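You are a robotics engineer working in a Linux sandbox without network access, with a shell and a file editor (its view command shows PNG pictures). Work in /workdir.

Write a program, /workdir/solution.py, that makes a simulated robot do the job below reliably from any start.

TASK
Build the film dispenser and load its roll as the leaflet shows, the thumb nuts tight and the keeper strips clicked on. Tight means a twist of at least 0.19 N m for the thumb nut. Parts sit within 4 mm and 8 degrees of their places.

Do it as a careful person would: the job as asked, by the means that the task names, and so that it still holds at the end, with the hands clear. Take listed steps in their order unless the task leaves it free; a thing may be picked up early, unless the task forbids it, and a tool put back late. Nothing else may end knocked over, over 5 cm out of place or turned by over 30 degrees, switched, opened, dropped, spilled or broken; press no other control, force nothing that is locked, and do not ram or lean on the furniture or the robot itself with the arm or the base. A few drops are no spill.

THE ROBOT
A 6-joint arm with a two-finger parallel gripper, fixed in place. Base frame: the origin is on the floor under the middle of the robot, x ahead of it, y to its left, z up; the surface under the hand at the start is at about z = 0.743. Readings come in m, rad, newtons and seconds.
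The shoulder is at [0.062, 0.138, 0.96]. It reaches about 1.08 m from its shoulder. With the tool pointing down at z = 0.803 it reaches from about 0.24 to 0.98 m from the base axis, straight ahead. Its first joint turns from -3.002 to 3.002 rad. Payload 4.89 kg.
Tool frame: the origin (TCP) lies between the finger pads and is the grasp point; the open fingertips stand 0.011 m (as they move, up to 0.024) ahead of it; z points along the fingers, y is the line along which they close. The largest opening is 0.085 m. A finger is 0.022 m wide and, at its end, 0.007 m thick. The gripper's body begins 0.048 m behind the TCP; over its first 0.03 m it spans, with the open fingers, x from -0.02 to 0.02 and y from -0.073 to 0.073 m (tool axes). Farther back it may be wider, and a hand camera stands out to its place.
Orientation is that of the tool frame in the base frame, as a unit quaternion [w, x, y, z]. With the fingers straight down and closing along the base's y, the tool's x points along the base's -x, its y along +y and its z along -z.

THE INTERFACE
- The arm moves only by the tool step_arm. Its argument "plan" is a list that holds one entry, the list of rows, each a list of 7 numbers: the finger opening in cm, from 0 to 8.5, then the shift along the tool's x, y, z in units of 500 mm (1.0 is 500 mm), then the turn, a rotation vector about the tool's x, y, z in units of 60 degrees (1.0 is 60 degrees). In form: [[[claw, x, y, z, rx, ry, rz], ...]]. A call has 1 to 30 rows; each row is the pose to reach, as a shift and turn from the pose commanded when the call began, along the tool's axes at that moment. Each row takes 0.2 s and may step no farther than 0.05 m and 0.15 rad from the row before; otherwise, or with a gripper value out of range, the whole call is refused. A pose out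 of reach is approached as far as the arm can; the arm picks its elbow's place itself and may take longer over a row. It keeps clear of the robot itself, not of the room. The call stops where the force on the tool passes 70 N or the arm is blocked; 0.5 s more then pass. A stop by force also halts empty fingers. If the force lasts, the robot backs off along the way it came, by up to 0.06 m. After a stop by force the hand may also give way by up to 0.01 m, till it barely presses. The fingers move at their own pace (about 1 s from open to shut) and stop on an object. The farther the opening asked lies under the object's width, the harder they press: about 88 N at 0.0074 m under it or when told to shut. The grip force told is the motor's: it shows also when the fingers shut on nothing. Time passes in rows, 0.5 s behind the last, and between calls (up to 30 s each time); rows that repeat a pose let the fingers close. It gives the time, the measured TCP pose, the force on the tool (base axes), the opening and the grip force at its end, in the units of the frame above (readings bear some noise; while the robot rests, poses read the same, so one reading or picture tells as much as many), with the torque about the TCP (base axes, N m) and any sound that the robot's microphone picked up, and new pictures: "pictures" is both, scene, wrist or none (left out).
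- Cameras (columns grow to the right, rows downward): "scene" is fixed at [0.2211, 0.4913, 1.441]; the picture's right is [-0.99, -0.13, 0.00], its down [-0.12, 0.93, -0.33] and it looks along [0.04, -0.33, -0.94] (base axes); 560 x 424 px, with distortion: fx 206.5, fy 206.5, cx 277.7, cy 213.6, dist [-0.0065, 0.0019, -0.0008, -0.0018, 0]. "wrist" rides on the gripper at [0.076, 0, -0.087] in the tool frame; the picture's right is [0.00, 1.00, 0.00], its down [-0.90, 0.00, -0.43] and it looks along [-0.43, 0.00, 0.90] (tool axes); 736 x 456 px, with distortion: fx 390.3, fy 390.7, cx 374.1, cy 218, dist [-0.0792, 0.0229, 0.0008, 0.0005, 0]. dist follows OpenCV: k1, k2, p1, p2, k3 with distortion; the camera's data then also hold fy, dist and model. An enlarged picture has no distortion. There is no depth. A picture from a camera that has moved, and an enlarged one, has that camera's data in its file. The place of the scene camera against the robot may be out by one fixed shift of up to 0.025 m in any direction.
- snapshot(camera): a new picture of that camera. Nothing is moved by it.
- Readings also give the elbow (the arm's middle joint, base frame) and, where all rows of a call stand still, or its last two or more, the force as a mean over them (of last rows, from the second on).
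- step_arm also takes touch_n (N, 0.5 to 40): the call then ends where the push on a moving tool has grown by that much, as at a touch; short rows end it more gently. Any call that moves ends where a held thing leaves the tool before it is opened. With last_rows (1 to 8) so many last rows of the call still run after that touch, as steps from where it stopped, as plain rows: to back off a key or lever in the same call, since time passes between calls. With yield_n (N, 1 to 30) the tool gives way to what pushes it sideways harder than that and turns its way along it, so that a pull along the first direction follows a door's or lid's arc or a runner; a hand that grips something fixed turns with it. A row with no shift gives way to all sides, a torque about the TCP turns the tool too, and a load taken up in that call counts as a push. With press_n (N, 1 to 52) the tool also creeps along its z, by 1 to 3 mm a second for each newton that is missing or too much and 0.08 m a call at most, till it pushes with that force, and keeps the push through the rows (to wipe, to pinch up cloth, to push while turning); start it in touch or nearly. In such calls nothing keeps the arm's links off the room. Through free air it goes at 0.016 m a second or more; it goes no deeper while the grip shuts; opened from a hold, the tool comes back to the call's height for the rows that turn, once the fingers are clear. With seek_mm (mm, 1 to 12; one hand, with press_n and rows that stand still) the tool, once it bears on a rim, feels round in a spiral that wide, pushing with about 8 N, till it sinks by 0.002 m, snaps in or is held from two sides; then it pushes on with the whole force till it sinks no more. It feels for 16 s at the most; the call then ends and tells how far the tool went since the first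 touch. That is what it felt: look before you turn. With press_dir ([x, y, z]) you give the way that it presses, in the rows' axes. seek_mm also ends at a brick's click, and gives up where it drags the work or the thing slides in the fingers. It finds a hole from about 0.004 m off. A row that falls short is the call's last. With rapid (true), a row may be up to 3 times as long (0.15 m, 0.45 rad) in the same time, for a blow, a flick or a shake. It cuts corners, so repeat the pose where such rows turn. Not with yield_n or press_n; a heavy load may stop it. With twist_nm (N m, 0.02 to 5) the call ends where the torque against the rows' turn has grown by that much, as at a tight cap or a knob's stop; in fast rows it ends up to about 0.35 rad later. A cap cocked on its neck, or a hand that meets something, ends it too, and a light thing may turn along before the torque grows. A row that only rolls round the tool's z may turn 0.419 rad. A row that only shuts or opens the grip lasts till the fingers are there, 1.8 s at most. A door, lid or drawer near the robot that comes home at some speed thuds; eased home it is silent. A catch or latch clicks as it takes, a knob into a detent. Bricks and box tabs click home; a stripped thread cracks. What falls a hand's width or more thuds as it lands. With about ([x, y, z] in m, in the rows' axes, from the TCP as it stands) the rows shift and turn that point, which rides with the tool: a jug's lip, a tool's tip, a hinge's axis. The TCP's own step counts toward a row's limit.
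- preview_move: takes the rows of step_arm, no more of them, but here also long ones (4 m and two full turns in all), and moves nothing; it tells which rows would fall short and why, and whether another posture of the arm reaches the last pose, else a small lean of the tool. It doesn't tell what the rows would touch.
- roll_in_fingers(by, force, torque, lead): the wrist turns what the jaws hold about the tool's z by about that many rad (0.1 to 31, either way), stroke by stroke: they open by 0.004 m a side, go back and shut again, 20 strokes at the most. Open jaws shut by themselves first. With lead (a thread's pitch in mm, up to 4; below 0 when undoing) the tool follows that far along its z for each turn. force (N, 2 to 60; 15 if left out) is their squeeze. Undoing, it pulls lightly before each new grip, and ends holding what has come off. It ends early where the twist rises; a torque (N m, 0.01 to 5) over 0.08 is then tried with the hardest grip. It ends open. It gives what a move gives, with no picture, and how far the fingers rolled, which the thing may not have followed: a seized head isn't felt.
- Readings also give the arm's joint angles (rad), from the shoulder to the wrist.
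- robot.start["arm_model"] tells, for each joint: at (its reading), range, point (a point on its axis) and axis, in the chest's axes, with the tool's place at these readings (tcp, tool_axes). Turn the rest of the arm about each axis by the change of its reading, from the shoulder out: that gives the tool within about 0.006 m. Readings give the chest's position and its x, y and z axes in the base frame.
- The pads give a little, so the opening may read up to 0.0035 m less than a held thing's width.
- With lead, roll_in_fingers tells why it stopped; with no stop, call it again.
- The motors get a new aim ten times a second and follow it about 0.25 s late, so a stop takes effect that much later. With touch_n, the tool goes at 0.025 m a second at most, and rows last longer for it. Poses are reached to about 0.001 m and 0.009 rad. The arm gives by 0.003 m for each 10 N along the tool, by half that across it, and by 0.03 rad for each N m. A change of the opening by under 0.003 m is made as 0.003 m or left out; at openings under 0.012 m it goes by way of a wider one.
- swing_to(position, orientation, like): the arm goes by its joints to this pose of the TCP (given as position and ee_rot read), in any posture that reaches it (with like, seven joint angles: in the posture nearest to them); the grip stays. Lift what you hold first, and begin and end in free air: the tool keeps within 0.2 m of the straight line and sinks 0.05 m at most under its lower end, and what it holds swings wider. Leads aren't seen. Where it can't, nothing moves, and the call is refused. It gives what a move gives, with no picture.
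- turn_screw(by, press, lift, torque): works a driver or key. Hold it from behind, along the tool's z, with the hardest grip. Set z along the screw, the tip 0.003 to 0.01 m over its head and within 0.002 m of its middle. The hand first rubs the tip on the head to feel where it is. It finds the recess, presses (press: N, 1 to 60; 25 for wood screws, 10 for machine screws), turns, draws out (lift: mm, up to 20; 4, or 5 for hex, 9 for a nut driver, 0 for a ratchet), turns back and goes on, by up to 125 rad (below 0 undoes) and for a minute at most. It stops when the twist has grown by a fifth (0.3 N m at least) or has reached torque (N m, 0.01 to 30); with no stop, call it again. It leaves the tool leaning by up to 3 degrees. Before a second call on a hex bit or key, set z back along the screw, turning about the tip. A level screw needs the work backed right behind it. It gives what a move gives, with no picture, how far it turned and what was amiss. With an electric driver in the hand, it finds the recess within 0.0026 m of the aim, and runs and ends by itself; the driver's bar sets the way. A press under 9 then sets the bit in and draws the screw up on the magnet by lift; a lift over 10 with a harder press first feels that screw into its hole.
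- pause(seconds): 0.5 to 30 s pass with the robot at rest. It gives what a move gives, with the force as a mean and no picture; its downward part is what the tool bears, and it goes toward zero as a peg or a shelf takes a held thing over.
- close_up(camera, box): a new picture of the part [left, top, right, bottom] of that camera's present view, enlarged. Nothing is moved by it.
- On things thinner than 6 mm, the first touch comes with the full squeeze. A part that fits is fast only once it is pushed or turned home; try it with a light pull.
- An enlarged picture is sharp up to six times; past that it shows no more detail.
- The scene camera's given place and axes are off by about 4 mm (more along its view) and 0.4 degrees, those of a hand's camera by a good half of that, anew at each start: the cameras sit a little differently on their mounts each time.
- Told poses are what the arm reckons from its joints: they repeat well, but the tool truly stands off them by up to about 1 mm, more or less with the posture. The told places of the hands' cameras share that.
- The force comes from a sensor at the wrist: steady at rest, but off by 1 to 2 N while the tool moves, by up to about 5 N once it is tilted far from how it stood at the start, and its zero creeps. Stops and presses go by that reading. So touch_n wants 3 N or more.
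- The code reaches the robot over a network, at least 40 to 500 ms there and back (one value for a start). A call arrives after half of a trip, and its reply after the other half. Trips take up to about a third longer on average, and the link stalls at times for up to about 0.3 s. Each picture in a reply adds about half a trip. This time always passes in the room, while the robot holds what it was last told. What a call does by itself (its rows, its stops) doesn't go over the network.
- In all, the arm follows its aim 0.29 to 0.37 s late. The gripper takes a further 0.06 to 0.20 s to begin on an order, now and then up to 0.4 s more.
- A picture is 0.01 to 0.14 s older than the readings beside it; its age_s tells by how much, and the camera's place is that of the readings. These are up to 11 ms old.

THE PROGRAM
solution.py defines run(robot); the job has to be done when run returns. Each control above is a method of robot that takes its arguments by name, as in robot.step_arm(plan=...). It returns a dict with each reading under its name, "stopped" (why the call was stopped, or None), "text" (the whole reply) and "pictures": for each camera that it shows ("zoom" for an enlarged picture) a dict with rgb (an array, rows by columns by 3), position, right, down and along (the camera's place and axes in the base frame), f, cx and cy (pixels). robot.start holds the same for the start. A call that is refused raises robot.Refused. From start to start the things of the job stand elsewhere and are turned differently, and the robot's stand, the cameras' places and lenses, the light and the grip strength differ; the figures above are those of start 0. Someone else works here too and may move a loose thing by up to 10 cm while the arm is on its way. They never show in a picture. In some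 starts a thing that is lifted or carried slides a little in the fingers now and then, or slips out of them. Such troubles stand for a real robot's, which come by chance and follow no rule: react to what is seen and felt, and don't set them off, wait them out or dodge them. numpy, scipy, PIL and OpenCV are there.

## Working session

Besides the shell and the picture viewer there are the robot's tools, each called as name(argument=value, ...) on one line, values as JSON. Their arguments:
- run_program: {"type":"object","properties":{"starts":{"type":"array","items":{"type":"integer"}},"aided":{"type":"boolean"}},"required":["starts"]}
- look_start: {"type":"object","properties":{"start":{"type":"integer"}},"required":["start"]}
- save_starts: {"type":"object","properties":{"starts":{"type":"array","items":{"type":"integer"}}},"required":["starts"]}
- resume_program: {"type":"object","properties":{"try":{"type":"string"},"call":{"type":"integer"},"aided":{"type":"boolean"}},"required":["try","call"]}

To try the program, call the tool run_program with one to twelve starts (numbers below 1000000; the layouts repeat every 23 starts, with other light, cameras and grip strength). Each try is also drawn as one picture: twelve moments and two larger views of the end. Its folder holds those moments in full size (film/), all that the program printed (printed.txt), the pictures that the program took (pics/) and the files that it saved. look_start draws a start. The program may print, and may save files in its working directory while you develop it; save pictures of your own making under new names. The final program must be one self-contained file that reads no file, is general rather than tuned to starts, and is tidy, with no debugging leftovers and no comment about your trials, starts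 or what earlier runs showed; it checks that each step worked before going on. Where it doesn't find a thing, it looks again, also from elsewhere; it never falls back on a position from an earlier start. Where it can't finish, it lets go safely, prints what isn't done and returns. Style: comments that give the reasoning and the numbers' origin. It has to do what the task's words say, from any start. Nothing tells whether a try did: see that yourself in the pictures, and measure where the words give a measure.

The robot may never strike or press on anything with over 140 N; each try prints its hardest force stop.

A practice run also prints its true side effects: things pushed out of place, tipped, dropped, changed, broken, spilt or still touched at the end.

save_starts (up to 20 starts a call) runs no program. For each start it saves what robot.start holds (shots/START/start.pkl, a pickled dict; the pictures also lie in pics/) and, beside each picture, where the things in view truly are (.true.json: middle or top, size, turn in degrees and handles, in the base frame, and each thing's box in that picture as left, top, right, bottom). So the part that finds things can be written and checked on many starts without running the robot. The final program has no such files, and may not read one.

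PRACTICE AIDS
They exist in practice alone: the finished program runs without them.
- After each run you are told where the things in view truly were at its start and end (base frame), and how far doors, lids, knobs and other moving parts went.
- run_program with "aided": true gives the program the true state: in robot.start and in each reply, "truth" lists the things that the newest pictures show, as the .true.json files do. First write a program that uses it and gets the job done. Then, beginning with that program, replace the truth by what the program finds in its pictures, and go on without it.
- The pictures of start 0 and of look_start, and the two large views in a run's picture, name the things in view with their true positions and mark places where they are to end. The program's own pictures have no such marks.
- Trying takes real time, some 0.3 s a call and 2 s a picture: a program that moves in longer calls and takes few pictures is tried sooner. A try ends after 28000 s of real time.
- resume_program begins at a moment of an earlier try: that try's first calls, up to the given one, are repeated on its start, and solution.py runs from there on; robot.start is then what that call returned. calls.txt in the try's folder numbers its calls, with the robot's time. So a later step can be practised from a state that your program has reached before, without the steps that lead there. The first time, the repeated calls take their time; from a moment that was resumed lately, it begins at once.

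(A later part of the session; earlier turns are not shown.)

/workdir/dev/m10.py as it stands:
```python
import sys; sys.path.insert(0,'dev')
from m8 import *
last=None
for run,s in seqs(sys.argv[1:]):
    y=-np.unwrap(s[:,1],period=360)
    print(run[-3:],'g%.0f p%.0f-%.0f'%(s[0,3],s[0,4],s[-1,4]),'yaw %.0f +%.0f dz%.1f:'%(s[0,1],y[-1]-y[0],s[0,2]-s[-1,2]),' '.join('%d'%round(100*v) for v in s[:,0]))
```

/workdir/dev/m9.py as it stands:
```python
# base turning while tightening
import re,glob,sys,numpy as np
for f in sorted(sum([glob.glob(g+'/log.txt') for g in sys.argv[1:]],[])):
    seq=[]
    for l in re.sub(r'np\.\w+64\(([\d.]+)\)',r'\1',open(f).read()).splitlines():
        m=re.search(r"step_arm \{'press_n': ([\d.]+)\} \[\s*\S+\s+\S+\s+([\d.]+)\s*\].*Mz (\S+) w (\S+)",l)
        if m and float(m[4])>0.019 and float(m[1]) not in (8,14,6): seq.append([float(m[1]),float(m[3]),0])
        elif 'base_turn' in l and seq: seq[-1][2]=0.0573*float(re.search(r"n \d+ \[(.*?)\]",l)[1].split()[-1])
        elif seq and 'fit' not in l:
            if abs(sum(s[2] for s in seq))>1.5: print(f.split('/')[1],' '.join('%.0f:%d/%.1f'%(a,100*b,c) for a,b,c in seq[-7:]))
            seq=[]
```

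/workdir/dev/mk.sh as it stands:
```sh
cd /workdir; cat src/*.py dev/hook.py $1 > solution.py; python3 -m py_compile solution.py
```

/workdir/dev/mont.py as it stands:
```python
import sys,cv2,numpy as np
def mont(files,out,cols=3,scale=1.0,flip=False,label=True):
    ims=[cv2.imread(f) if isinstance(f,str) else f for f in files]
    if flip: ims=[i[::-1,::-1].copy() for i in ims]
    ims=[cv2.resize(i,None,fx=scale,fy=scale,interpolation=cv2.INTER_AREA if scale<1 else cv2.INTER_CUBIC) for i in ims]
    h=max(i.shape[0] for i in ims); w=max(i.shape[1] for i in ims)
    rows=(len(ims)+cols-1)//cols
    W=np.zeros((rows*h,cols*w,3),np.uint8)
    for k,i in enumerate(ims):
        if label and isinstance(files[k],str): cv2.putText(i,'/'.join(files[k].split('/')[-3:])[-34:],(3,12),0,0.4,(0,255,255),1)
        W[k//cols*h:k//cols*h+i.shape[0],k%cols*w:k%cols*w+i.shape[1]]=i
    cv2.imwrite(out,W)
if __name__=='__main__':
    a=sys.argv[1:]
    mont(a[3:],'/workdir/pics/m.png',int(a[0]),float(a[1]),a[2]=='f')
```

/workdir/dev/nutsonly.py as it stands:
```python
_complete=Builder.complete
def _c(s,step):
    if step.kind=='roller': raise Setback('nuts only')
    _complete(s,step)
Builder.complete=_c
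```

run_program(starts=[410,411,412,413,414,415,416,417,418,419])

```text
start 410: the program ran to its end; ended at 1654 s after 731 calls; force stops 0; side effects: none; picture: runs/061_start410/film.png
truly, at the start (base frame, m): dispenser base middle [0.665, 0.316, 0.751], turned -50.0 degrees; side cheek middle [0.559, 0.553, 0.758], turned 145.0 degrees; side cheek middle [0.313, 0.577, 0.758], turned -67.0 degrees; cradle roller middle [0.685, 0.021, 0.746], turned -67.0 degrees; guide bar middle [0.777, 0.005, 0.75], turned -44.0 degrees; cradle roller middle [0.962, 0.106, 0.756], turned 140.0 degrees; guide bar middle [0.81, 0.04, 0.75], turned -44.0 degrees; narrow film roll middle [1.05, 0.162, 0.757], turned -82.0 degrees; dish post middle [0.407, 0.712, 0.754], turned -116.0 degrees; cup dish middle [0.37, 0.345, 0.746], turned 29.0 degrees; thumb nut middle [0.629, 0.664, 0.743], turned 145.0 degrees; thumb nut middle [0.23, 0.497, 0.743], turned 79.0 degrees; thumb nut middle [0.564, 0.178, 0.743], turned -150.0 degrees; thumb nut middle [0.297, 0.441, 0.743], turned -143.0 degrees; keeper strip middle [0.49, 0.261, 0.74], turned 39.0 degrees; keeper strip middle [0.622, 0.07, 0.74], turned 32.0 degrees
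truly, at the end (base frame, m): dispenser base middle [0.664, 0.316, 0.751], turned -50.0 degrees; side cheek middle [0.615, 0.442, 0.77], turned 130.0 degrees; side cheek middle [0.779, 0.244, 0.77], turned -51.0 degrees; guide bar middle [0.654, 0.306, 0.78], turned -50.0 degrees; cradle roller middle [0.68, 0.328, 0.773], turned 130.0 degrees; guide bar middle [0.741, 0.379, 0.78], turned -50.0 degrees; narrow film roll middle [0.697, 0.343, 0.802], turned 130.0 degrees; dish post middle [0.604, 0.266, 0.766], turned -166.0 degrees; cup dish middle [0.604, 0.265, 0.793], turned 9.0 degrees; thumb nut middle [0.817, 0.255, 0.76], turned -174.0 degrees; thumb nut middle [0.575, 0.431, 0.76], turned 128.0 degrees; thumb nut middle [0.761, 0.208, 0.76], turned -62.0 degrees; thumb nut middle [0.632, 0.478, 0.76], turned -74.0 degrees; keeper strip middle [0.76, 0.267, 0.796], turned 130.0 degrees; keeper strip middle [0.634, 0.419, 0.796], turned 130.0 degrees; leaflet middle [0.891, 0.516, 0.877], turned -53.0 degrees
left cheek: the cheek has been moved
rear left nut: tightened to 0.47 N m
front left nut: tightened to 0.54 N m
rear right nut: tightened to 0.46 N m
front right nut: tightened to 0.52 N m
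right keeper: the keeper slipped out of the fingers
The dispenser is built and loaded.

start 411: the program ran to its end; ended at 1555 s after 738 calls; force stops 0; side effects: none; picture: runs/061_start411/film.png
truly, at the start (base frame, m): dispenser base middle [0.65, 0.324, 0.763], turned -53.0 degrees; side cheek middle [0.541, 0.517, 0.77], turned 129.0 degrees; side cheek middle [0.423, 0.575, 0.77], turned 140.0 degrees; cradle roller middle [0.847, 0.116, 0.769], turned -56.0 degrees; guide bar middle [0.768, 0.064, 0.764], turned -56.0 degrees; cradle roller middle [0.892, 0.146, 0.769], turned -56.0 degrees; guide bar middle [0.758, -0.049, 0.754], turned -59.0 degrees; narrow film roll middle [1.057, 0.195, 0.769], turned 93.0 degrees; dish post middle [0.654, 0.65, 0.766], turned 36.0 degrees; cup dish middle [0.37, 0.343, 0.759], turned 11.0 degrees; thumb nut middle [0.326, 0.438, 0.757], turned 17.0 degrees; thumb nut middle [0.409, 0.463, 0.757], turned 121.0 degrees; thumb nut middle [0.553, 0.626, 0.757], turned 130.0 degrees; thumb nut middle [0.334, 0.504, 0.757], turned 96.0 degrees; keeper strip middle [0.502, 0.229, 0.754], turned 56.0 degrees; keeper strip middle [0.646, 0.102, 0.754], turned 44.0 degrees
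truly, at the end (base frame, m): dispenser base middle [0.648, 0.323, 0.763], turned -53.0 degrees; side cheek middle [0.61, 0.439, 0.781], turned 126.0 degrees; side cheek middle [0.748, 0.252, 0.781], turned -54.0 degrees; guide bar middle [0.638, 0.315, 0.789], turned -54.0 degrees; cradle roller middle [0.662, 0.334, 0.783], turned -54.0 degrees; guide bar middle [0.72, 0.375, 0.789], turned -54.0 degrees; narrow film roll middle [0.679, 0.346, 0.809], turned -54.0 degrees; dish post middle [0.592, 0.281, 0.777], turned 28.0 degrees; cup dish middle [0.592, 0.281, 0.801], turned 2.0 degrees; thumb nut middle [0.627, 0.47, 0.772], turned -143.0 degrees; thumb nut middle [0.73, 0.222, 0.772], turned -82.0 degrees; thumb nut middle [0.782, 0.261, 0.772], turned -73.0 degrees; thumb nut middle [0.575, 0.431, 0.772], turned -58.0 degrees; keeper strip middle [0.732, 0.274, 0.804], turned 127.0 degrees; keeper strip middle [0.626, 0.417, 0.804], turned 126.0 degrees; leaflet middle [0.893, 0.527, 0.877], turned -39.0 degrees
right cheek: the cheek slipped out of the fingers
rear left nut: tightened to 0.44 N m
front left nut: tightened to 0.48 N m
rear right nut: tightened to 0.51 N m
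front right nut: tightened to 0.47 N m
The dispenser is built and loaded.

start 412: the program ran to its end; ended at 1410 s after 712 calls; force stops 0; side effects: none; picture: runs/061_start412/film.png
truly, at the start (base frame, m): dispenser base middle [0.668, 0.4, 0.751], turned -42.0 degrees; side cheek middle [0.573, 0.654, 0.758], turned -35.0 degrees; side cheek middle [0.469, 0.779, 0.758], turned 121.0 degrees; cradle roller middle [0.865, 0.209, 0.757], turned -38.0 degrees; guide bar middle [0.798, 0.124, 0.752], turned -38.0 degrees; cradle roller middle [0.903, 0.257, 0.757], turned -38.0 degrees; guide bar middle [0.788, 0.099, 0.749], turned 148.0 degrees; narrow film roll middle [1.083, 0.302, 0.757], turned -107.0 degrees; dish post middle [0.403, 0.69, 0.754], turned 94.0 degrees; cup dish middle [0.33, 0.46, 0.748], turned -74.0 degrees; thumb nut middle [0.314, 0.682, 0.745], turned 100.0 degrees; thumb nut middle [0.508, 0.562, 0.745], turned -88.0 degrees; thumb nut middle [0.347, 0.62, 0.745], turned 74.0 degrees; thumb nut middle [0.243, 0.675, 0.745], turned -159.0 degrees; keeper strip middle [0.446, 0.383, 0.742], turned -114.0 degrees; keeper strip middle [0.636, 0.194, 0.742], turned 49.0 degrees
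truly, at the end (base frame, m): dispenser base middle [0.669, 0.408, 0.751], turned -49.0 degrees; side cheek middle [0.623, 0.52, 0.769], turned 131.0 degrees; side cheek middle [0.771, 0.346, 0.769], turned -50.0 degrees; cradle roller middle [0.713, 0.446, 0.771], turned -50.0 degrees; guide bar middle [0.736, 0.465, 0.777], turned -49.0 degrees; cradle roller middle [0.682, 0.419, 0.771], turned -49.0 degrees; guide bar middle [0.66, 0.4, 0.777], turned -50.0 degrees; narrow film roll middle [0.698, 0.432, 0.797], turned 130.0 degrees; dish post middle [0.616, 0.363, 0.765], turned 60.0 degrees; cup dish middle [0.617, 0.363, 0.789], turned -93.0 degrees; thumb nut middle [0.638, 0.551, 0.76], turned 92.0 degrees; thumb nut middle [0.806, 0.356, 0.76], turned -149.0 degrees; thumb nut middle [0.757, 0.314, 0.76], turned 8.0 degrees; thumb nut middle [0.588, 0.509, 0.76], turned 178.0 degrees; keeper strip middle [0.754, 0.366, 0.792], turned -50.0 degrees; keeper strip middle [0.64, 0.5, 0.792], turned 131.0 degrees
rear left nut: tightened to 0.24 N m
front left nut: tightened to 0.42 N m
rear right nut: tightened to 0.19 N m
front right nut: tightened to 0.42 N m
The dispenser is built and loaded.

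start 413: the program ran to its end; ended at 1737 s after 904 calls; force stops 0; side effects: none; picture: runs/061_start413/film.png
truly, at the start (base frame, m): dispenser base middle [0.62, 0.316, 0.753], turned -55.0 degrees; side cheek middle [0.434, 0.494, 0.76], turned 134.0 degrees; side cheek middle [0.453, 0.684, 0.76], turned -26.0 degrees; cradle roller middle [0.657, 0.017, 0.749], turned -39.0 degrees; guide bar middle [0.748, 0.024, 0.755], turned -43.0 degrees; cradle roller middle [0.864, 0.149, 0.76], turned -43.0 degrees; guide bar middle [0.783, 0.061, 0.755], turned -43.0 degrees; narrow film roll middle [0.944, 0.243, 0.764], turned -120.0 degrees; dish post middle [0.353, 0.385, 0.756], turned 161.0 degrees; cup dish middle [0.198, 0.534, 0.75], turned -119.0 degrees; thumb nut middle [0.248, 0.448, 0.747], turned -113.0 degrees; thumb nut middle [0.314, 0.438, 0.747], turned -170.0 degrees; thumb nut middle [0.281, 0.728, 0.747], turned -122.0 degrees; thumb nut middle [0.364, 0.598, 0.747], turned -167.0 degrees; keeper strip middle [0.396, 0.268, 0.744], turned 46.0 degrees; keeper strip middle [0.584, 0.119, 0.744], turned 44.0 degrees
truly, at the end (base frame, m): dispenser base middle [0.62, 0.317, 0.753], turned -55.0 degrees; side cheek middle [0.585, 0.435, 0.771], turned 125.0 degrees; side cheek middle [0.719, 0.242, 0.771], turned -55.0 degrees; cradle roller middle [0.657, 0.017, 0.749], turned -39.0 degrees; guide bar middle [0.748, 0.024, 0.755], turned -43.0 degrees; cradle roller middle [0.864, 0.149, 0.76], turned -43.0 degrees; guide bar middle [0.783, 0.061, 0.755], turned -43.0 degrees; narrow film roll middle [0.944, 0.243, 0.764], turned -120.0 degrees; dish post middle [0.353, 0.385, 0.756], turned 161.0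 degrees; cup dish middle [0.198, 0.534, 0.75], turned -119.0 degrees; thumb nut middle [0.754, 0.249, 0.762], turned 29.0 degrees; thumb nut middle [0.603, 0.466, 0.762], turned 10.0 degrees; thumb nut middle [0.548, 0.428, 0.762], turned 45.0 degrees; thumb nut middle [0.567, 0.266, 0.769], turned 148.0 degrees; keeper strip middle [0.396, 0.268, 0.744], turned 46.0 degrees; keeper strip middle [0.584, 0.119, 0.744], turned 44.0 degrees
rear left nut: tightened to 0.39 N m
front left nut: tightened to 0.35 N m
rear right nut: tightened to 0.36 N m
front right nut: the nut slipped out of the fingers
front right nut: the nut is not where it seemed to be
front right nut: the nut is not where it seemed to be
front right nut: the nut is not where it seemed to be
front right nut: the nut is not where it seemed to be
front right nut: the nut is not where it seemed to be
front right nut: the nut is not where it seemed to be
front right nut: the nut is not where it seemed to be
front right nut: no nut was found
front right nut: the nut is not where it seemed to be
front right nut: giving up
Not done: front right nut, rear roller, front roller, rear bar, front bar, left keeper, right keeper, film roll, post, dish

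start 414: the program ran to its end; ended at 1453 s after 801 calls; force stops 0; side effects: none; picture: runs/061_start414/film.png
truly, at the start (base frame, m): dispenser base middle [0.573, 0.339, 0.758], turned -47.0 degrees; side cheek middle [0.459, 0.551, 0.764], turned -130.0 degrees; side cheek middle [0.445, 0.708, 0.764], turned -57.0 degrees; cradle roller middle [0.792, 0.083, 0.764], turned -45.0 degrees; guide bar middle [0.717, 0.007, 0.759], turned -45.0 degrees; cradle roller middle [0.835, 0.127, 0.764], turned -45.0 degrees; guide bar middle [0.752, 0.043, 0.759], turned -45.0 degrees; narrow film roll middle [0.793, 0.375, 0.764], turned -48.0 degrees; dish post middle [0.388, 0.749, 0.761], turned 160.0 degrees; cup dish middle [0.319, 0.371, 0.754], turned -36.0 degrees; thumb nut middle [0.28, 0.695, 0.751], turned -57.0 degrees; thumb nut middle [0.284, 0.456, 0.751], turned 172.0 degrees; thumb nut middle [0.573, 0.597, 0.751], turned 11.0 degrees; thumb nut middle [0.217, 0.521, 0.751], turned 29.0 degrees; keeper strip middle [0.314, 0.571, 0.749], turned 132.0 degrees; keeper strip middle [0.538, 0.147, 0.749], turned 35.0 degrees
truly, at the end (base frame, m): dispenser base middle [0.574, 0.351, 0.758], turned -59.0 degrees; side cheek middle [0.548, 0.466, 0.775], turned 121.0 degrees; side cheek middle [0.663, 0.273, 0.775], turned -59.0 degrees; guide bar middle [0.649, 0.394, 0.783], turned -59.0 degrees; cradle roller middle [0.589, 0.359, 0.777], turned -59.0 degrees; guide bar middle [0.564, 0.343, 0.783], turned -59.0 degrees; narrow film roll middle [0.605, 0.37, 0.802], turned -59.0 degrees; dish post middle [0.516, 0.316, 0.771], turned 116.0 degrees; cup dish middle [0.516, 0.316, 0.794], turned -65.0 degrees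; thumb nut middle [0.513, 0.461, 0.766], turned 141.0 degrees; thumb nut middle [0.697, 0.277, 0.766], turned 4.0 degrees; thumb nut middle [0.643, 0.245, 0.766], turned -157.0 degrees; thumb nut middle [0.568, 0.494, 0.766], turned -135.0 degrees; keeper strip middle [0.561, 0.444, 0.798], turned 121.0 degrees; keeper strip middle [0.65, 0.296, 0.798], turned 121.0 degrees; leaflet middle [0.758, 0.626, 0.872], turned -49.0 degrees
rear left nut: tightened to 0.33 N m
front left nut: tightened to 0.35 N m
rear right nut: tightened to 0.33 N m
front right nut: tightened to 0.31 N m
The dispenser is built and loaded.

start 415: the program ran to its end; ended at 1383 s after 737 calls; force stops 0; side effects: none; picture: runs/061_start415/film.png
truly, at the start (base frame, m): dispenser base middle [0.599, 0.331, 0.748], turned -48.0 degrees; side cheek middle [0.472, 0.55, 0.755], turned 124.0 degrees; side cheek middle [0.429, 0.728, 0.755], turned -137.0 degrees; cradle roller middle [0.795, 0.115, 0.754], turned -45.0 degrees; guide bar middle [0.646, 0.031, 0.739], turned 126.0 degrees; cradle roller middle [0.884, 0.105, 0.753], turned -43.0 degrees; guide bar middle [0.776, 0.043, 0.749], turned -63.0 degrees; narrow film roll middle [0.935, 0.27, 0.758], turned 27.0 degrees; dish post middle [0.169, 0.606, 0.751], turned 145.0 degrees; cup dish middle [0.294, 0.535, 0.744], turned 40.0 degrees; thumb nut middle [0.304, 0.423, 0.741], turned 65.0 degrees; thumb nut middle [0.424, 0.438, 0.741], turned 121.0 degrees; keeper strip middle [0.367, 0.292, 0.739], turned 43.0 degrees; keeper strip middle [0.511, 0.169, 0.739], turned -130.0 degrees; roller rest middle [0.809, 0.128, 0.739], turned -45.0 degrees; leaflet middle [0.75, 0.552, 0.867], turned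 -43.0 degrees
truly, at the end (base frame, m): dispenser base middle [0.601, 0.334, 0.748], turned -50.0 degrees; side cheek middle [0.553, 0.451, 0.766], turned 130.0 degrees; side cheek middle [0.71, 0.267, 0.766], turned -50.0 degrees; guide bar middle [0.672, 0.394, 0.775], turned 130.0 degrees; cradle roller middle [0.615, 0.346, 0.769], turned -50.0 degrees; guide bar middle [0.592, 0.324, 0.775], turned -50.0 degrees; narrow film roll middle [0.631, 0.36, 0.796], turned -50.0 degrees; dish post middle [0.545, 0.287, 0.762], turned 94.0 degrees; cup dish middle [0.544, 0.287, 0.787], turned -10.0 degrees; thumb nut middle [0.57, 0.485, 0.757], turned -65.0 degrees; thumb nut middle [0.517, 0.441, 0.757], turned 2.0 degrees; thumb nut middle [0.745, 0.278, 0.757], turned 116.0 degrees; thumb nut middle [0.693, 0.234, 0.757], turned -21.0 degrees; keeper strip middle [0.692, 0.289, 0.791], turned 130.0 degrees; keeper strip middle [0.571, 0.43, 0.791], turned -50.0 degrees; leaflet middle [0.75, 0.552, 0.867], turned -43.0 degrees
rear left nut: tightened to 0.45 N m
front left nut: tightened to 0.49 N m
rear right nut: tightened to 0.49 N m
front right nut: tightened to 0.51 N m
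The dispenser is built and loaded.

start 416: the program ran to its end; ended at 1467 s after 697 calls; force stops 0; side effects: none; picture: runs/061_start416/film.png
truly, at the start (base frame, m): dispenser base middle [0.635, 0.281, 0.758], turned -51.0 degrees; side cheek middle [0.446, 0.495, 0.765], turned -167.0 degrees; side cheek middle [0.499, 0.63, 0.765], turned 48.0 degrees; cradle roller middle [0.854, 0.076, 0.764], turned -36.0 degrees; guide bar middle [0.669, 0.005, 0.749], turned -34.0 degrees; cradle roller middle [0.888, 0.123, 0.764], turned -36.0 degrees; guide bar middle [0.823, 0.032, 0.759], turned -36.0 degrees; narrow film roll middle [0.987, 0.241, 0.767], turned 22.0 degrees; dish post middle [0.29, 0.586, 0.761], turned -89.0 degrees; cup dish middle [0.341, 0.434, 0.754], turned -117.0 degrees; thumb nut middle [0.255, 0.512, 0.752], turned -155.0 degrees; thumb nut middle [0.357, 0.57, 0.752], turned 123.0 degrees; thumb nut middle [0.337, 0.612, 0.752], turned 145.0 degrees; thumb nut middle [0.41, 0.604, 0.752], turned 75.0 degrees; keeper strip middle [0.439, 0.242, 0.749], turned 15.0 degrees; keeper strip middle [0.571, 0.107, 0.749], turned 45.0 degrees
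truly, at the end (base frame, m): dispenser base middle [0.634, 0.282, 0.758], turned -51.0 degrees; side cheek middle [0.59, 0.394, 0.775], turned 129.0 degrees; side cheek middle [0.734, 0.219, 0.775], turned -51.0 degrees; cradle roller middle [0.678, 0.319, 0.778], turned -51.0 degrees; guide bar middle [0.701, 0.337, 0.784], turned -51.0 degrees; cradle roller middle [0.647, 0.294, 0.778], turned -51.0 degrees; guide bar middle [0.624, 0.274, 0.784], turned -51.0 degrees; narrow film roll middle [0.663, 0.306, 0.803], turned -51.0 degrees; dish post middle [0.581, 0.239, 0.771], turned -139.0 degrees; cup dish middle [0.58, 0.239, 0.795], turned -153.0 degrees; thumb nut middle [0.556, 0.384, 0.767], turned 33.0 degrees; thumb nut middle [0.718, 0.187, 0.767], turned -69.0 degrees; thumb nut middle [0.768, 0.227, 0.767], turned -51.0 degrees; thumb nut middle [0.606, 0.425, 0.767], turned -81.0 degrees; keeper strip middle [0.717, 0.239, 0.798], turned -51.0 degrees; keeper strip middle [0.607, 0.374, 0.798], turned 129.0 degrees
rear left nut: tightened to 0.45 N m
front left nut: tightened to 0.45 N m
rear right nut: tightened to 0.46 N m
front right nut: tightened to 0.49 N m
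The dispenser is built and loaded.

start 417: the program ran to its end; ended at 1531 s after 773 calls; force stops 0; side effects: none; picture: runs/061_start417/film.png
truly, at the start (base frame, m): dispenser base middle [0.606, 0.461, 0.759], turned -36.0 degrees; side cheek middle [0.419, 0.787, 0.766], turned 20.0 degrees; side cheek middle [0.203, 0.797, 0.766], turned 75.0 degrees; cradle roller middle [0.734, 0.15, 0.754], turned -43.0 degrees; guide bar middle [0.801, 0.188, 0.758], turned -36.0 degrees; cradle roller middle [0.91, 0.251, 0.764], turned -36.0 degrees; guide bar middle [0.827, 0.223, 0.758], turned -36.0 degrees; narrow film roll middle [0.925, 0.359, 0.774], turned -36.0 degrees; dish post middle [0.342, 0.583, 0.762], turned 131.0 degrees; cup dish middle [0.276, 0.502, 0.755], turned 92.0 degrees; thumb nut middle [0.354, 0.413, 0.752], turned -34.0 degrees; thumb nut middle [0.514, 0.72, 0.752], turned -31.0 degrees; thumb nut middle [0.399, 0.602, 0.752], turned -138.0 degrees; thumb nut middle [0.297, 0.697, 0.752], turned 88.0 degrees; keeper strip middle [0.421, 0.408, 0.749], turned 50.0 degrees; keeper strip middle [0.529, 0.296, 0.749], turned 51.0 degrees
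truly, at the end (base frame, m): dispenser base middle [0.604, 0.469, 0.759], turned -38.0 degrees; side cheek middle [0.724, 0.426, 0.777], turned -38.0 degrees; side cheek middle [0.533, 0.575, 0.777], turned 141.0 degrees; guide bar middle [0.595, 0.459, 0.786], turned -38.0 degrees; cradle roller middle [0.615, 0.483, 0.78], turned -38.0 degrees; guide bar middle [0.661, 0.542, 0.786], turned -38.0 degrees; narrow film roll middle [0.628, 0.5, 0.806], turned -38.0 degrees; dish post middle [0.559, 0.412, 0.773], turned 108.0 degrees; cup dish middle [0.559, 0.412, 0.798], turned 41.0 degrees; thumb nut middle [0.713, 0.389, 0.768], turned 136.0 degrees; thumb nut middle [0.5, 0.557, 0.768], turned 179.0 degrees; thumb nut middle [0.756, 0.443, 0.768], turned 41.0 degrees; thumb nut middle [0.543, 0.61, 0.768], turned -91.0 degrees; keeper strip middle [0.701, 0.443, 0.801], turned 142.0 degrees; keeper strip middle [0.555, 0.558, 0.801], turned 142.0 degrees; leaflet middle [0.806, 0.691, 0.877], turned -31.0 degrees
rear left nut: tightened to 0.61 N m
front left nut: tightened to 0.43 N m
rear right nut: tightened to 0.42 N m
front right nut: tightened to 0.43 N m
rear roller: the roller slipped out of the fingers
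dish: the dish slipped out of the fingers
The dispenser is built and loaded.

start 418: the program ran to its end; ended at 1815 s after 943 calls; force stops 0; side effects: none; picture: runs/061_start418/film.png
truly, at the start (base frame, m): dispenser base middle [0.633, 0.393, 0.759], turned -49.0 degrees; side cheek middle [0.57, 0.633, 0.766], turned -73.0 degrees; side cheek middle [0.536, 0.813, 0.766], turned 116.0 degrees; cradle roller middle [0.846, 0.149, 0.766], turned -38.0 degrees; guide bar middle [0.783, 0.068, 0.76], turned -38.0 degrees; cradle roller middle [0.882, 0.195, 0.766], turned -38.0 degrees; guide bar middle [0.812, 0.106, 0.76], turned -38.0 degrees; narrow film roll middle [0.99, 0.284, 0.769], turned 24.0 degrees; dish post middle [0.358, 0.587, 0.762], turned 147.0 degrees; cup dish middle [0.411, 0.67, 0.755], turned -70.0 degrees; thumb nut middle [0.279, 0.73, 0.752], turned -103.0 degrees; thumb nut middle [0.779, 0.484, 0.752], turned -16.0 degrees; thumb nut middle [0.283, 0.614, 0.752], turned 122.0 degrees; thumb nut middle [0.455, 0.862, 0.752], turned 144.0 degrees; keeper strip middle [0.367, 0.462, 0.749], turned -136.0 degrees; keeper strip middle [0.602, 0.169, 0.749], turned -143.0 degrees
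truly, at the end (base frame, m): dispenser base middle [0.64, 0.426, 0.759], turned -130.0 degrees; side cheek middle [0.748, 0.493, 0.777], turned 50.0 degrees; side cheek middle [0.592, 0.307, 0.777], turned -129.0 degrees; cradle roller middle [0.687, 0.387, 0.78], turned 50.0 degrees; guide bar middle [0.629, 0.435, 0.786], turned 50.0 degrees; cradle roller middle [0.653, 0.414, 0.78], turned 50.0 degrees; guide bar middle [0.712, 0.366, 0.786], turned 50.0 degrees; narrow film roll middle [0.67, 0.4, 0.807], turned 50.0 degrees; dish post middle [0.583, 0.473, 0.773], turned 138.0 degrees; cup dish middle [0.583, 0.473, 0.799], turned -80.0 degrees; thumb nut middle [0.731, 0.528, 0.768], turned 145.0 degrees; thumb nut middle [0.609, 0.273, 0.768], turned -116.0 degrees; thumb nut middle [0.784, 0.484, 0.768], turned -29.0 degrees; thumb nut middle [0.556, 0.317, 0.768], turned 46.0 degrees; keeper strip middle [0.61, 0.328, 0.802], turned -129.0 degrees; keeper strip middle [0.73, 0.471, 0.802], turned -130.0 degrees
rear left nut: tightened to 0.19 N m
rear left nut: it didn't get tight
rear left nut: tightened to 0.03 N m
rear left nut: it didn't get tight
rear left nut: tightened to 0.12 N m
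rear left nut: it didn't get tight
rear left nut: tightened to 0.12 N m
rear left nut: it didn't get tight
rear left nut: tightened to 0.03 N m
rear left nut: it didn't get tight
rear left nut: tightened to 0.04 N m
rear left nut: it didn't get tight
rear left nut: tightened to 0.01 N m
rear left nut: it didn't get tight
rear left nut: tightened to 0.27 N m
front left nut: tightened to 0.08 N m
front left nut: it didn't get tight
front left nut: tightened to 0.04 N m
front left nut: it didn't get tight
front left nut: tightened to 0.01 N m
front left nut: it didn't get tight
front left nut: tightened to 0.01 N m
front left nut: it didn't get tight
front left nut: tightened to 0.28 N m
rear right nut: tightened to 0.16 N m
rear right nut: it didn't get tight
rear right nut: tightened to 0.05 N m
rear right nut: it didn't get tight
rear right nut: tightened to 0.05 N m
rear right nut: it didn't get tight
rear right nut: tightened to 0.06 N m
rear right nut: it didn't get tight
rear right nut: tightened to 0.07 N m
rear right nut: it didn't get tight
rear right nut: tightened to 0.04 N m
rear right nut: it didn't get tight
rear right nut: tightened to 0.19 N m
front right nut: tightened to 0.32 N m
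The dispenser is built and loaded.

start 419: the program ran to its end; ended at 1589 s after 792 calls; force stops 0; side effects: none; picture: runs/061_start419/film.png
truly, at the start (base frame, m): dispenser base middle [0.704, 0.384, 0.748], turned -35.0 degrees; side cheek middle [0.519, 0.621, 0.755], turned 133.0 degrees; side cheek middle [0.655, 0.78, 0.755], turned 104.0 degrees; cradle roller middle [0.964, 0.192, 0.753], turned -37.0 degrees; guide bar middle [0.891, 0.024, 0.738], turned 124.0 degrees; cradle roller middle [0.996, 0.235, 0.753], turned -37.0 degrees; guide bar middle [0.935, 0.153, 0.747], turned -37.0 degrees; narrow film roll middle [1.049, 0.361, 0.758], turned -119.0 degrees; dish post middle [0.345, 0.533, 0.751], turned -139.0 degrees; cup dish middle [0.391, 0.467, 0.743], turned 46.0 degrees; thumb nut middle [0.309, 0.707, 0.74], turned -73.0 degrees; thumb nut middle [0.313, 0.613, 0.74], turned -116.0 degrees; thumb nut middle [0.43, 0.386, 0.74], turned 175.0 degrees; thumb nut middle [0.39, 0.568, 0.74], turned 45.0 degrees; keeper strip middle [0.575, 0.561, 0.738], turned 147.0 degrees; keeper strip middle [0.622, 0.249, 0.738], turned 53.0 degrees
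truly, at the end (base frame, m): dispenser base middle [0.703, 0.383, 0.748], turned -35.0 degrees; side cheek middle [0.623, 0.488, 0.766], turned 145.0 degrees; side cheek middle [0.83, 0.345, 0.766], turned -35.0 degrees; cradle roller middle [0.74, 0.435, 0.769], turned -35.0 degrees; guide bar middle [0.695, 0.372, 0.776], turned 145.0 degrees; cradle roller middle [0.714, 0.398, 0.769], turned -35.0 degrees; guide bar middle [0.759, 0.462, 0.776], turned -35.0 degrees; narrow film roll middle [0.727, 0.416, 0.797], turned 145.0 degrees; dish post middle [0.659, 0.321, 0.762], turned -130.0 degrees; cup dish middle [0.659, 0.32, 0.788], turned 11.0 degrees; thumb nut middle [0.631, 0.527, 0.757], turned -163.0 degrees; thumb nut middle [0.822, 0.307, 0.757], turned 118.0 degrees; thumb nut middle [0.59, 0.468, 0.757], turned 91.0 degrees; thumb nut middle [0.862, 0.366, 0.757], turned -60.0 degrees; keeper strip middle [0.647, 0.472, 0.792], turned 145.0 degrees; keeper strip middle [0.806, 0.362, 0.792], turned 145.0 degrees
rear left nut: tightened to 0.43 N m
front left nut: tightened to 0.50 N m
rear right nut: tightened to 0.42 N m
front right nut: tightened to 0.49 N m
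front bar: the bar slipped out of the fingers
left keeper: the keeper slipped out of the fingers
post: the post slipped out of the fingers
The dispenser is built and loaded.
```

```bash
cd /workdir; sh dev/mk.sh dev/nutsonly.py; ls runs/061_start413/pics/*.png | wc -l; python3 dev/mont.py 4 0.55 f $(ls runs/061_start413/pics/*.png | sed -n '171,182p')
```

```text
315
```

View /workdir/pics/m.png

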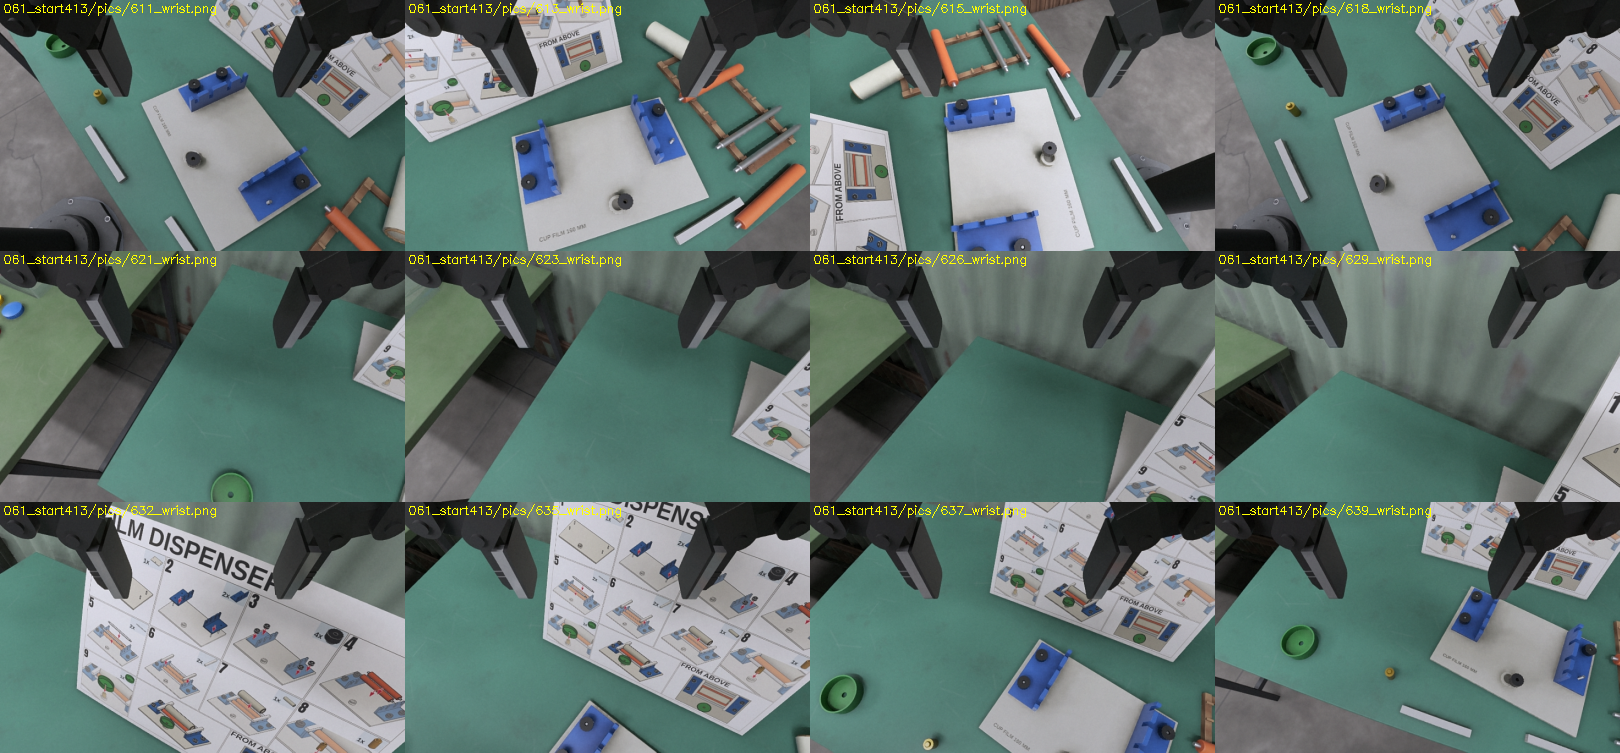

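run_program(starts=[418,412,414], aided=true)

```text
start 418: the program ran to its end; ended at 927 s after 417 calls; force stops 0; side effects: none; picture: runs/062_start418/film.png
truly, at the start (base frame, m): dispenser base middle [0.633, 0.393, 0.759], turned -49.0 degrees; side cheek middle [0.57, 0.633, 0.766], turned -73.0 degrees; side cheek middle [0.536, 0.813, 0.766], turned 116.0 degrees; cradle roller middle [0.846, 0.149, 0.766], turned -38.0 degrees; guide bar middle [0.783, 0.068, 0.76], turned -38.0 degrees; cradle roller middle [0.882, 0.195, 0.766], turned -38.0 degrees; guide bar middle [0.812, 0.106, 0.76], turned -38.0 degrees; narrow film roll middle [0.99, 0.284, 0.769], turned 24.0 degrees; dish post middle [0.358, 0.587, 0.762], turned 147.0 degrees; cup dish middle [0.411, 0.67, 0.755], turned -70.0 degrees; thumb nut middle [0.279, 0.73, 0.752], turned -103.0 degrees; thumb nut middle [0.779, 0.484, 0.752], turned -16.0 degrees; thumb nut middle [0.283, 0.614, 0.752], turned 122.0 degrees; thumb nut middle [0.455, 0.862, 0.752], turned 144.0 degrees; keeper strip middle [0.367, 0.462, 0.749], turned -136.0 degrees; keeper strip middle [0.602, 0.169, 0.749], turned -143.0 degrees
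truly, at the end (base frame, m): dispenser base middle [0.621, 0.4, 0.759], turned -70.0 degrees; side cheek middle [0.616, 0.528, 0.777], turned 110.0 degrees; side cheek middle [0.7, 0.299, 0.777], turned -70.0 degrees; cradle roller middle [0.846, 0.149, 0.766], turned -38.0 degrees; guide bar middle [0.783, 0.068, 0.76], turned -38.0 degrees; cradle roller middle [0.882, 0.195, 0.766], turned -38.0 degrees; guide bar middle [0.812, 0.106, 0.76], turned -38.0 degrees; narrow film roll middle [0.99, 0.284, 0.769], turned 24.0 degrees; dish post middle [0.358, 0.587, 0.762], turned 147.0 degrees; cup dish middle [0.411, 0.67, 0.755], turned -70.0 degrees; thumb nut middle [0.579, 0.53, 0.768], turned 159.0 degrees; thumb nut middle [0.738, 0.297, 0.768], turned -72.0 degrees; thumb nut middle [0.643, 0.554, 0.768], turned 31.0 degrees; thumb nut middle [0.673, 0.273, 0.768], turned 46.0 degrees; keeper strip middle [0.367, 0.462, 0.749], turned -136.0 degrees; keeper strip middle [0.592, 0.161, 0.749], turned -135.0 degrees
rear left nut: tightened to 0.23 N m
front left nut: tightened to 0.31 N m
rear right nut: the nut has been moved
rear right nut: tightened to 0.25 N m
front right nut: tightened to 0.29 N m
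nuts only
Not done: rear roller, front roller, rear bar, front bar, left keeper, right keeper, film roll, post, dish
calls 417 clock 926.7 wall 890 cpu 55

start 412: the program ran to its end; ended at 884 s after 423 calls; force stops 0; side effects: none; picture: runs/062_start412/film.png
truly, at the start (base frame, m): dispenser base middle [0.668, 0.4, 0.751], turned -42.0 degrees; side cheek middle [0.573, 0.654, 0.758], turned -35.0 degrees; side cheek middle [0.469, 0.779, 0.758], turned 121.0 degrees; cradle roller middle [0.865, 0.209, 0.757], turned -38.0 degrees; guide bar middle [0.798, 0.124, 0.752], turned -38.0 degrees; cradle roller middle [0.903, 0.257, 0.757], turned -38.0 degrees; guide bar middle [0.788, 0.099, 0.749], turned 148.0 degrees; narrow film roll middle [1.083, 0.302, 0.757], turned -107.0 degrees; dish post middle [0.403, 0.69, 0.754], turned 94.0 degrees; cup dish middle [0.33, 0.46, 0.748], turned -74.0 degrees; thumb nut middle [0.314, 0.682, 0.745], turned 100.0 degrees; thumb nut middle [0.508, 0.562, 0.745], turned -88.0 degrees; thumb nut middle [0.347, 0.62, 0.745], turned 74.0 degrees; thumb nut middle [0.243, 0.675, 0.745], turned -159.0 degrees; keeper strip middle [0.446, 0.383, 0.742], turned -114.0 degrees; keeper strip middle [0.636, 0.194, 0.742], turned 49.0 degrees
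truly, at the end (base frame, m): dispenser base middle [0.655, 0.404, 0.751], turned -56.0 degrees; side cheek middle [0.623, 0.52, 0.769], turned 123.0 degrees; side cheek middle [0.749, 0.329, 0.769], turned -57.0 degrees; cradle roller middle [0.865, 0.209, 0.757], turned -38.0 degrees; guide bar middle [0.798, 0.124, 0.752], turned -38.0 degrees; cradle roller middle [0.903, 0.257, 0.757], turned -38.0 degrees; guide bar middle [0.788, 0.099, 0.749], turned 148.0 degrees; narrow film roll middle [1.083, 0.302, 0.757], turned -107.0 degrees; cup dish middle [0.33, 0.46, 0.748], turned -74.0 degrees; thumb nut middle [0.784, 0.335, 0.76], turned -93.0 degrees; thumb nut middle [0.73, 0.299, 0.76], turned 45.0 degrees; keeper strip middle [0.446, 0.383, 0.742], turned -114.0 degrees; keeper strip middle [0.636, 0.194, 0.742], turned 49.0 degrees; roller rest middle [0.878, 0.226, 0.743], turned -38.0 degrees; leaflet middle [0.908, 0.6, 0.867], turned -47.0 degrees
rear left nut: tightened to 0.36 N m
front left nut: tightened to 0.42 N m
rear right nut: tightened to 0.34 N m
front right nut: tightened to 0.43 N m
nuts only
Not done: rear roller, front roller, rear bar, front bar, left keeper, right keeper, film roll, post, dish
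calls 423 clock 883.8 wall 895 cpu 56

start 414: the program ran to its end; ended at 963 s after 497 calls; force stops 0; side effects: none; picture: runs/062_start414/film.png
truly, at the start (base frame, m): dispenser base middle [0.573, 0.339, 0.758], turned -47.0 degrees; side cheek middle [0.459, 0.551, 0.764], turned -130.0 degrees; side cheek middle [0.445, 0.708, 0.764], turned -57.0 degrees; cradle roller middle [0.792, 0.083, 0.764], turned -45.0 degrees; guide bar middle [0.717, 0.007, 0.759], turned -45.0 degrees; cradle roller middle [0.835, 0.127, 0.764], turned -45.0 degrees; guide bar middle [0.752, 0.043, 0.759], turned -45.0 degrees; narrow film roll middle [0.793, 0.375, 0.764], turned -48.0 degrees; dish post middle [0.388, 0.749, 0.761], turned 160.0 degrees; cup dish middle [0.319, 0.371, 0.754], turned -36.0 degrees; thumb nut middle [0.28, 0.695, 0.751], turned -57.0 degrees; thumb nut middle [0.284, 0.456, 0.751], turned 172.0 degrees; thumb nut middle [0.573, 0.597, 0.751], turned 11.0 degrees; thumb nut middle [0.217, 0.521, 0.751], turned 29.0 degrees; keeper strip middle [0.314, 0.571, 0.749], turned 132.0 degrees; keeper strip middle [0.538, 0.147, 0.749], turned 35.0 degrees
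truly, at the end (base frame, m): dispenser base middle [0.572, 0.349, 0.758], turned -61.0 degrees; side cheek middle [0.549, 0.464, 0.775], turned 119.0 degrees; side cheek middle [0.659, 0.268, 0.775], turned -61.0 degrees; cradle roller middle [0.792, 0.083, 0.764], turned -45.0 degrees; guide bar middle [0.717, 0.007, 0.759], turned -45.0 degrees; cradle roller middle [0.835, 0.127, 0.764], turned -45.0 degrees; guide bar middle [0.752, 0.043, 0.759], turned -45.0 degrees; narrow film roll middle [0.793, 0.375, 0.764], turned -48.0 degrees; cup dish middle [0.319, 0.371, 0.754], turned -36.0 degrees; thumb nut middle [0.693, 0.271, 0.766], turned 2.0 degrees; thumb nut middle [0.637, 0.241, 0.766], turned -134.0 degrees; keeper strip middle [0.314, 0.571, 0.749], turned 132.0 degrees; keeper strip middle [0.538, 0.147, 0.749], turned 35.0 degrees; roller rest middle [0.807, 0.099, 0.75], turned -45.0 degrees; leaflet middle [0.758, 0.626, 0.872], turned -49.0 degrees
rear left nut: tightened to 0.28 N m
front left nut: tightened to 0.35 N m
rear right nut: tightened to 0.38 N m
front right nut: tightened to 0.35 N m
nuts only
Not done: rear roller, front roller, rear bar, front bar, left keeper, right keeper, film roll, post, dish
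calls 497 clock 963.0 wall 1071 cpu 59
```

```bash
cd /workdir; python3 dev/m10.py 'runs/062*'; sed -i 's/seq\[-7:\]/seq[-12:]/' dev/m9.py; python3 dev/m9.py 'runs/062*'; grep "twist_nm': 0.12" runs/062_start418/log.txt | cut -c1-200 | sed -n 6,9p
```

```text
412 g55 p11-21 yaw 161 +23 dz0.4: 11 19 5 28 11 10 42 38 38
412 g55 p27-27 yaw -110 +29 dz0.9: 11 29 29 53 17 59 30 31 38 38
412 g55 p27-27 yaw -8 +28 dz1.0: 8 18 7 20 22 12 44 48 9
412 g55 p27-27 yaw 129 +28 dz0.9: 5 4 30 28 22 18 38 47 28 56
414 g44 p7-7 yaw -50 +23 dz0.2: 7 20 16 16 35 39 26 4
414 g44 p17-17 yaw -113 +38 dz1.2: 3 4 -3 1 15 23 17 21 30 39 39 27
414 g44 p17-17 yaw 209 +3 dz3.3: 16 21 34 35 31 22 24 21 14 33 37
414 g44 p22-22 yaw 99 +34 dz2.0: 6 8 11 14 19 19 20 18 24 38 41 43
414 g44 p22-22 yaw 65 +2 dz4.0: 23 16 14 30 46 35 34 22 31 24
414 g44 p22-22 yaw -46 +24 dz2.2: 14 16 21 26 32 27 36 39 35 26 23 31
414 g44 p22-22 yaw -71 +2 dz3.0: 32 28 29 19 17 22 31 26 47
418 g45 p8-22 yaw 109 +9 dz0.1: 3 6 14 32 47 11
418 g44 p23-23 yaw -111 +20 dz0.8: 16 27 18 11 32 39 25 33
418 g45 p22-22 yaw 10 +13 dz-0.2: 17 28 31 24 29
418 g45 p22-22 yaw 136 +20 dz0.4: 10 9 23 37 28 36 27 40
062_start412 11:11/-0.3 11:19/-0.2 11:5/-0.3 11:28/-0.2 11:11/-2.0 21:10/-0.2 21:42/-0.2 21:38/-0.4 21:38/-3.1
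062_start412 27:11/-0.7 27:28/-0.1 27:28/0.1 27:53/-0.2 27:17/-0.0 27:59/-0.0 27:30/0.1 27:31/-0.1 27:38/-0.2 27:38/-3.1
062_start412 27:8/-0.6 27:18/-0.1 27:7/0.2 27:20/0.0 27:22/-0.0 27:12/0.0 27:44/-0.1 27:48/-0.2 27:9/-2.2
062_start414 7:7/-0.6 7:20/-0.2 8:16/0.1 7:16/-0.1 7:35/-0.2 7:39/0.1 7:26/0.1 7:4/-3.5
062_start414 17:16/-0.0 17:21/-0.1 17:34/-0.1 17:35/0.0 17:31/0.1 17:22/0.0 17:24/0.4 17:21/-0.0 17:14/0.0 17:33/-0.2 17:37/-3.0
062_start414 22:23/-0.3 22:16/0.1 22:14/0.1 22:30/0.1 22:46/-0.0 22:35/-0.1 22:34/0.1 22:22/0.0 22:31/-0.0 22:24/-3.5
062_start414 22:32/-0.6 22:28/-0.2 22:28/0.2 22:19/0.1 22:17/-0.1 22:22/0.0 22:31/-0.1 22:26/-0.1 22:47/-2.5
062_start418 8:3/-0.3 8:6/-3.0 18:14/-3.1 22:32/-0.2 22:47/-0.1 22:11/-3.6
062_start418 23:16/-0.3 23:27/-0.1 23:18/-0.0 23:11/-0.0 23:32/-0.0 23:39/-0.0 23:25/-0.3 23:33/-2.1
062_start418 22:17/-0.5 22:28/0.0 22:31/-0.3 22:24/0.0 22:28/-2.2
062_start418 22:10/0.6 22:9/0.0 22:23/-0.1 22:37/-0.3 22:28/-0.3 22:36/-0.2 22:27/-0.9 22:40/-2.9
[158 313s]    step_arm {'twist_nm': 0.12, 'press_n': 6} [598.8 545.7 789. ] F [-2.  -0.9  5.6] Mz 0.05 w 0.0259 17.3 []
[160 324s]    step_arm {'twist_nm': 0.12, 'press_n': 6} [598.9 545.9 788.2] F [-1.8 -0.6  5.9] Mz 0.06 w 0.0259 16.5 []
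[162 334s]    step_arm {'twist_nm': 0.12, 'press_n': 6} [599.6 545.9 789.7] F [0.5 1.  5.7] Mz 0.02 w 0.0257 16.7 []
[164 345s]    step_arm {'twist_nm': 0.12, 'press_n': 6} [598.7 546.2 789.6] F [-0.4 -0.5  0.2] Mz 0.2 w 0.0252 16.6 ['stopped in row 19: the torque grew by the amount asked; the commanded pose is now 
```

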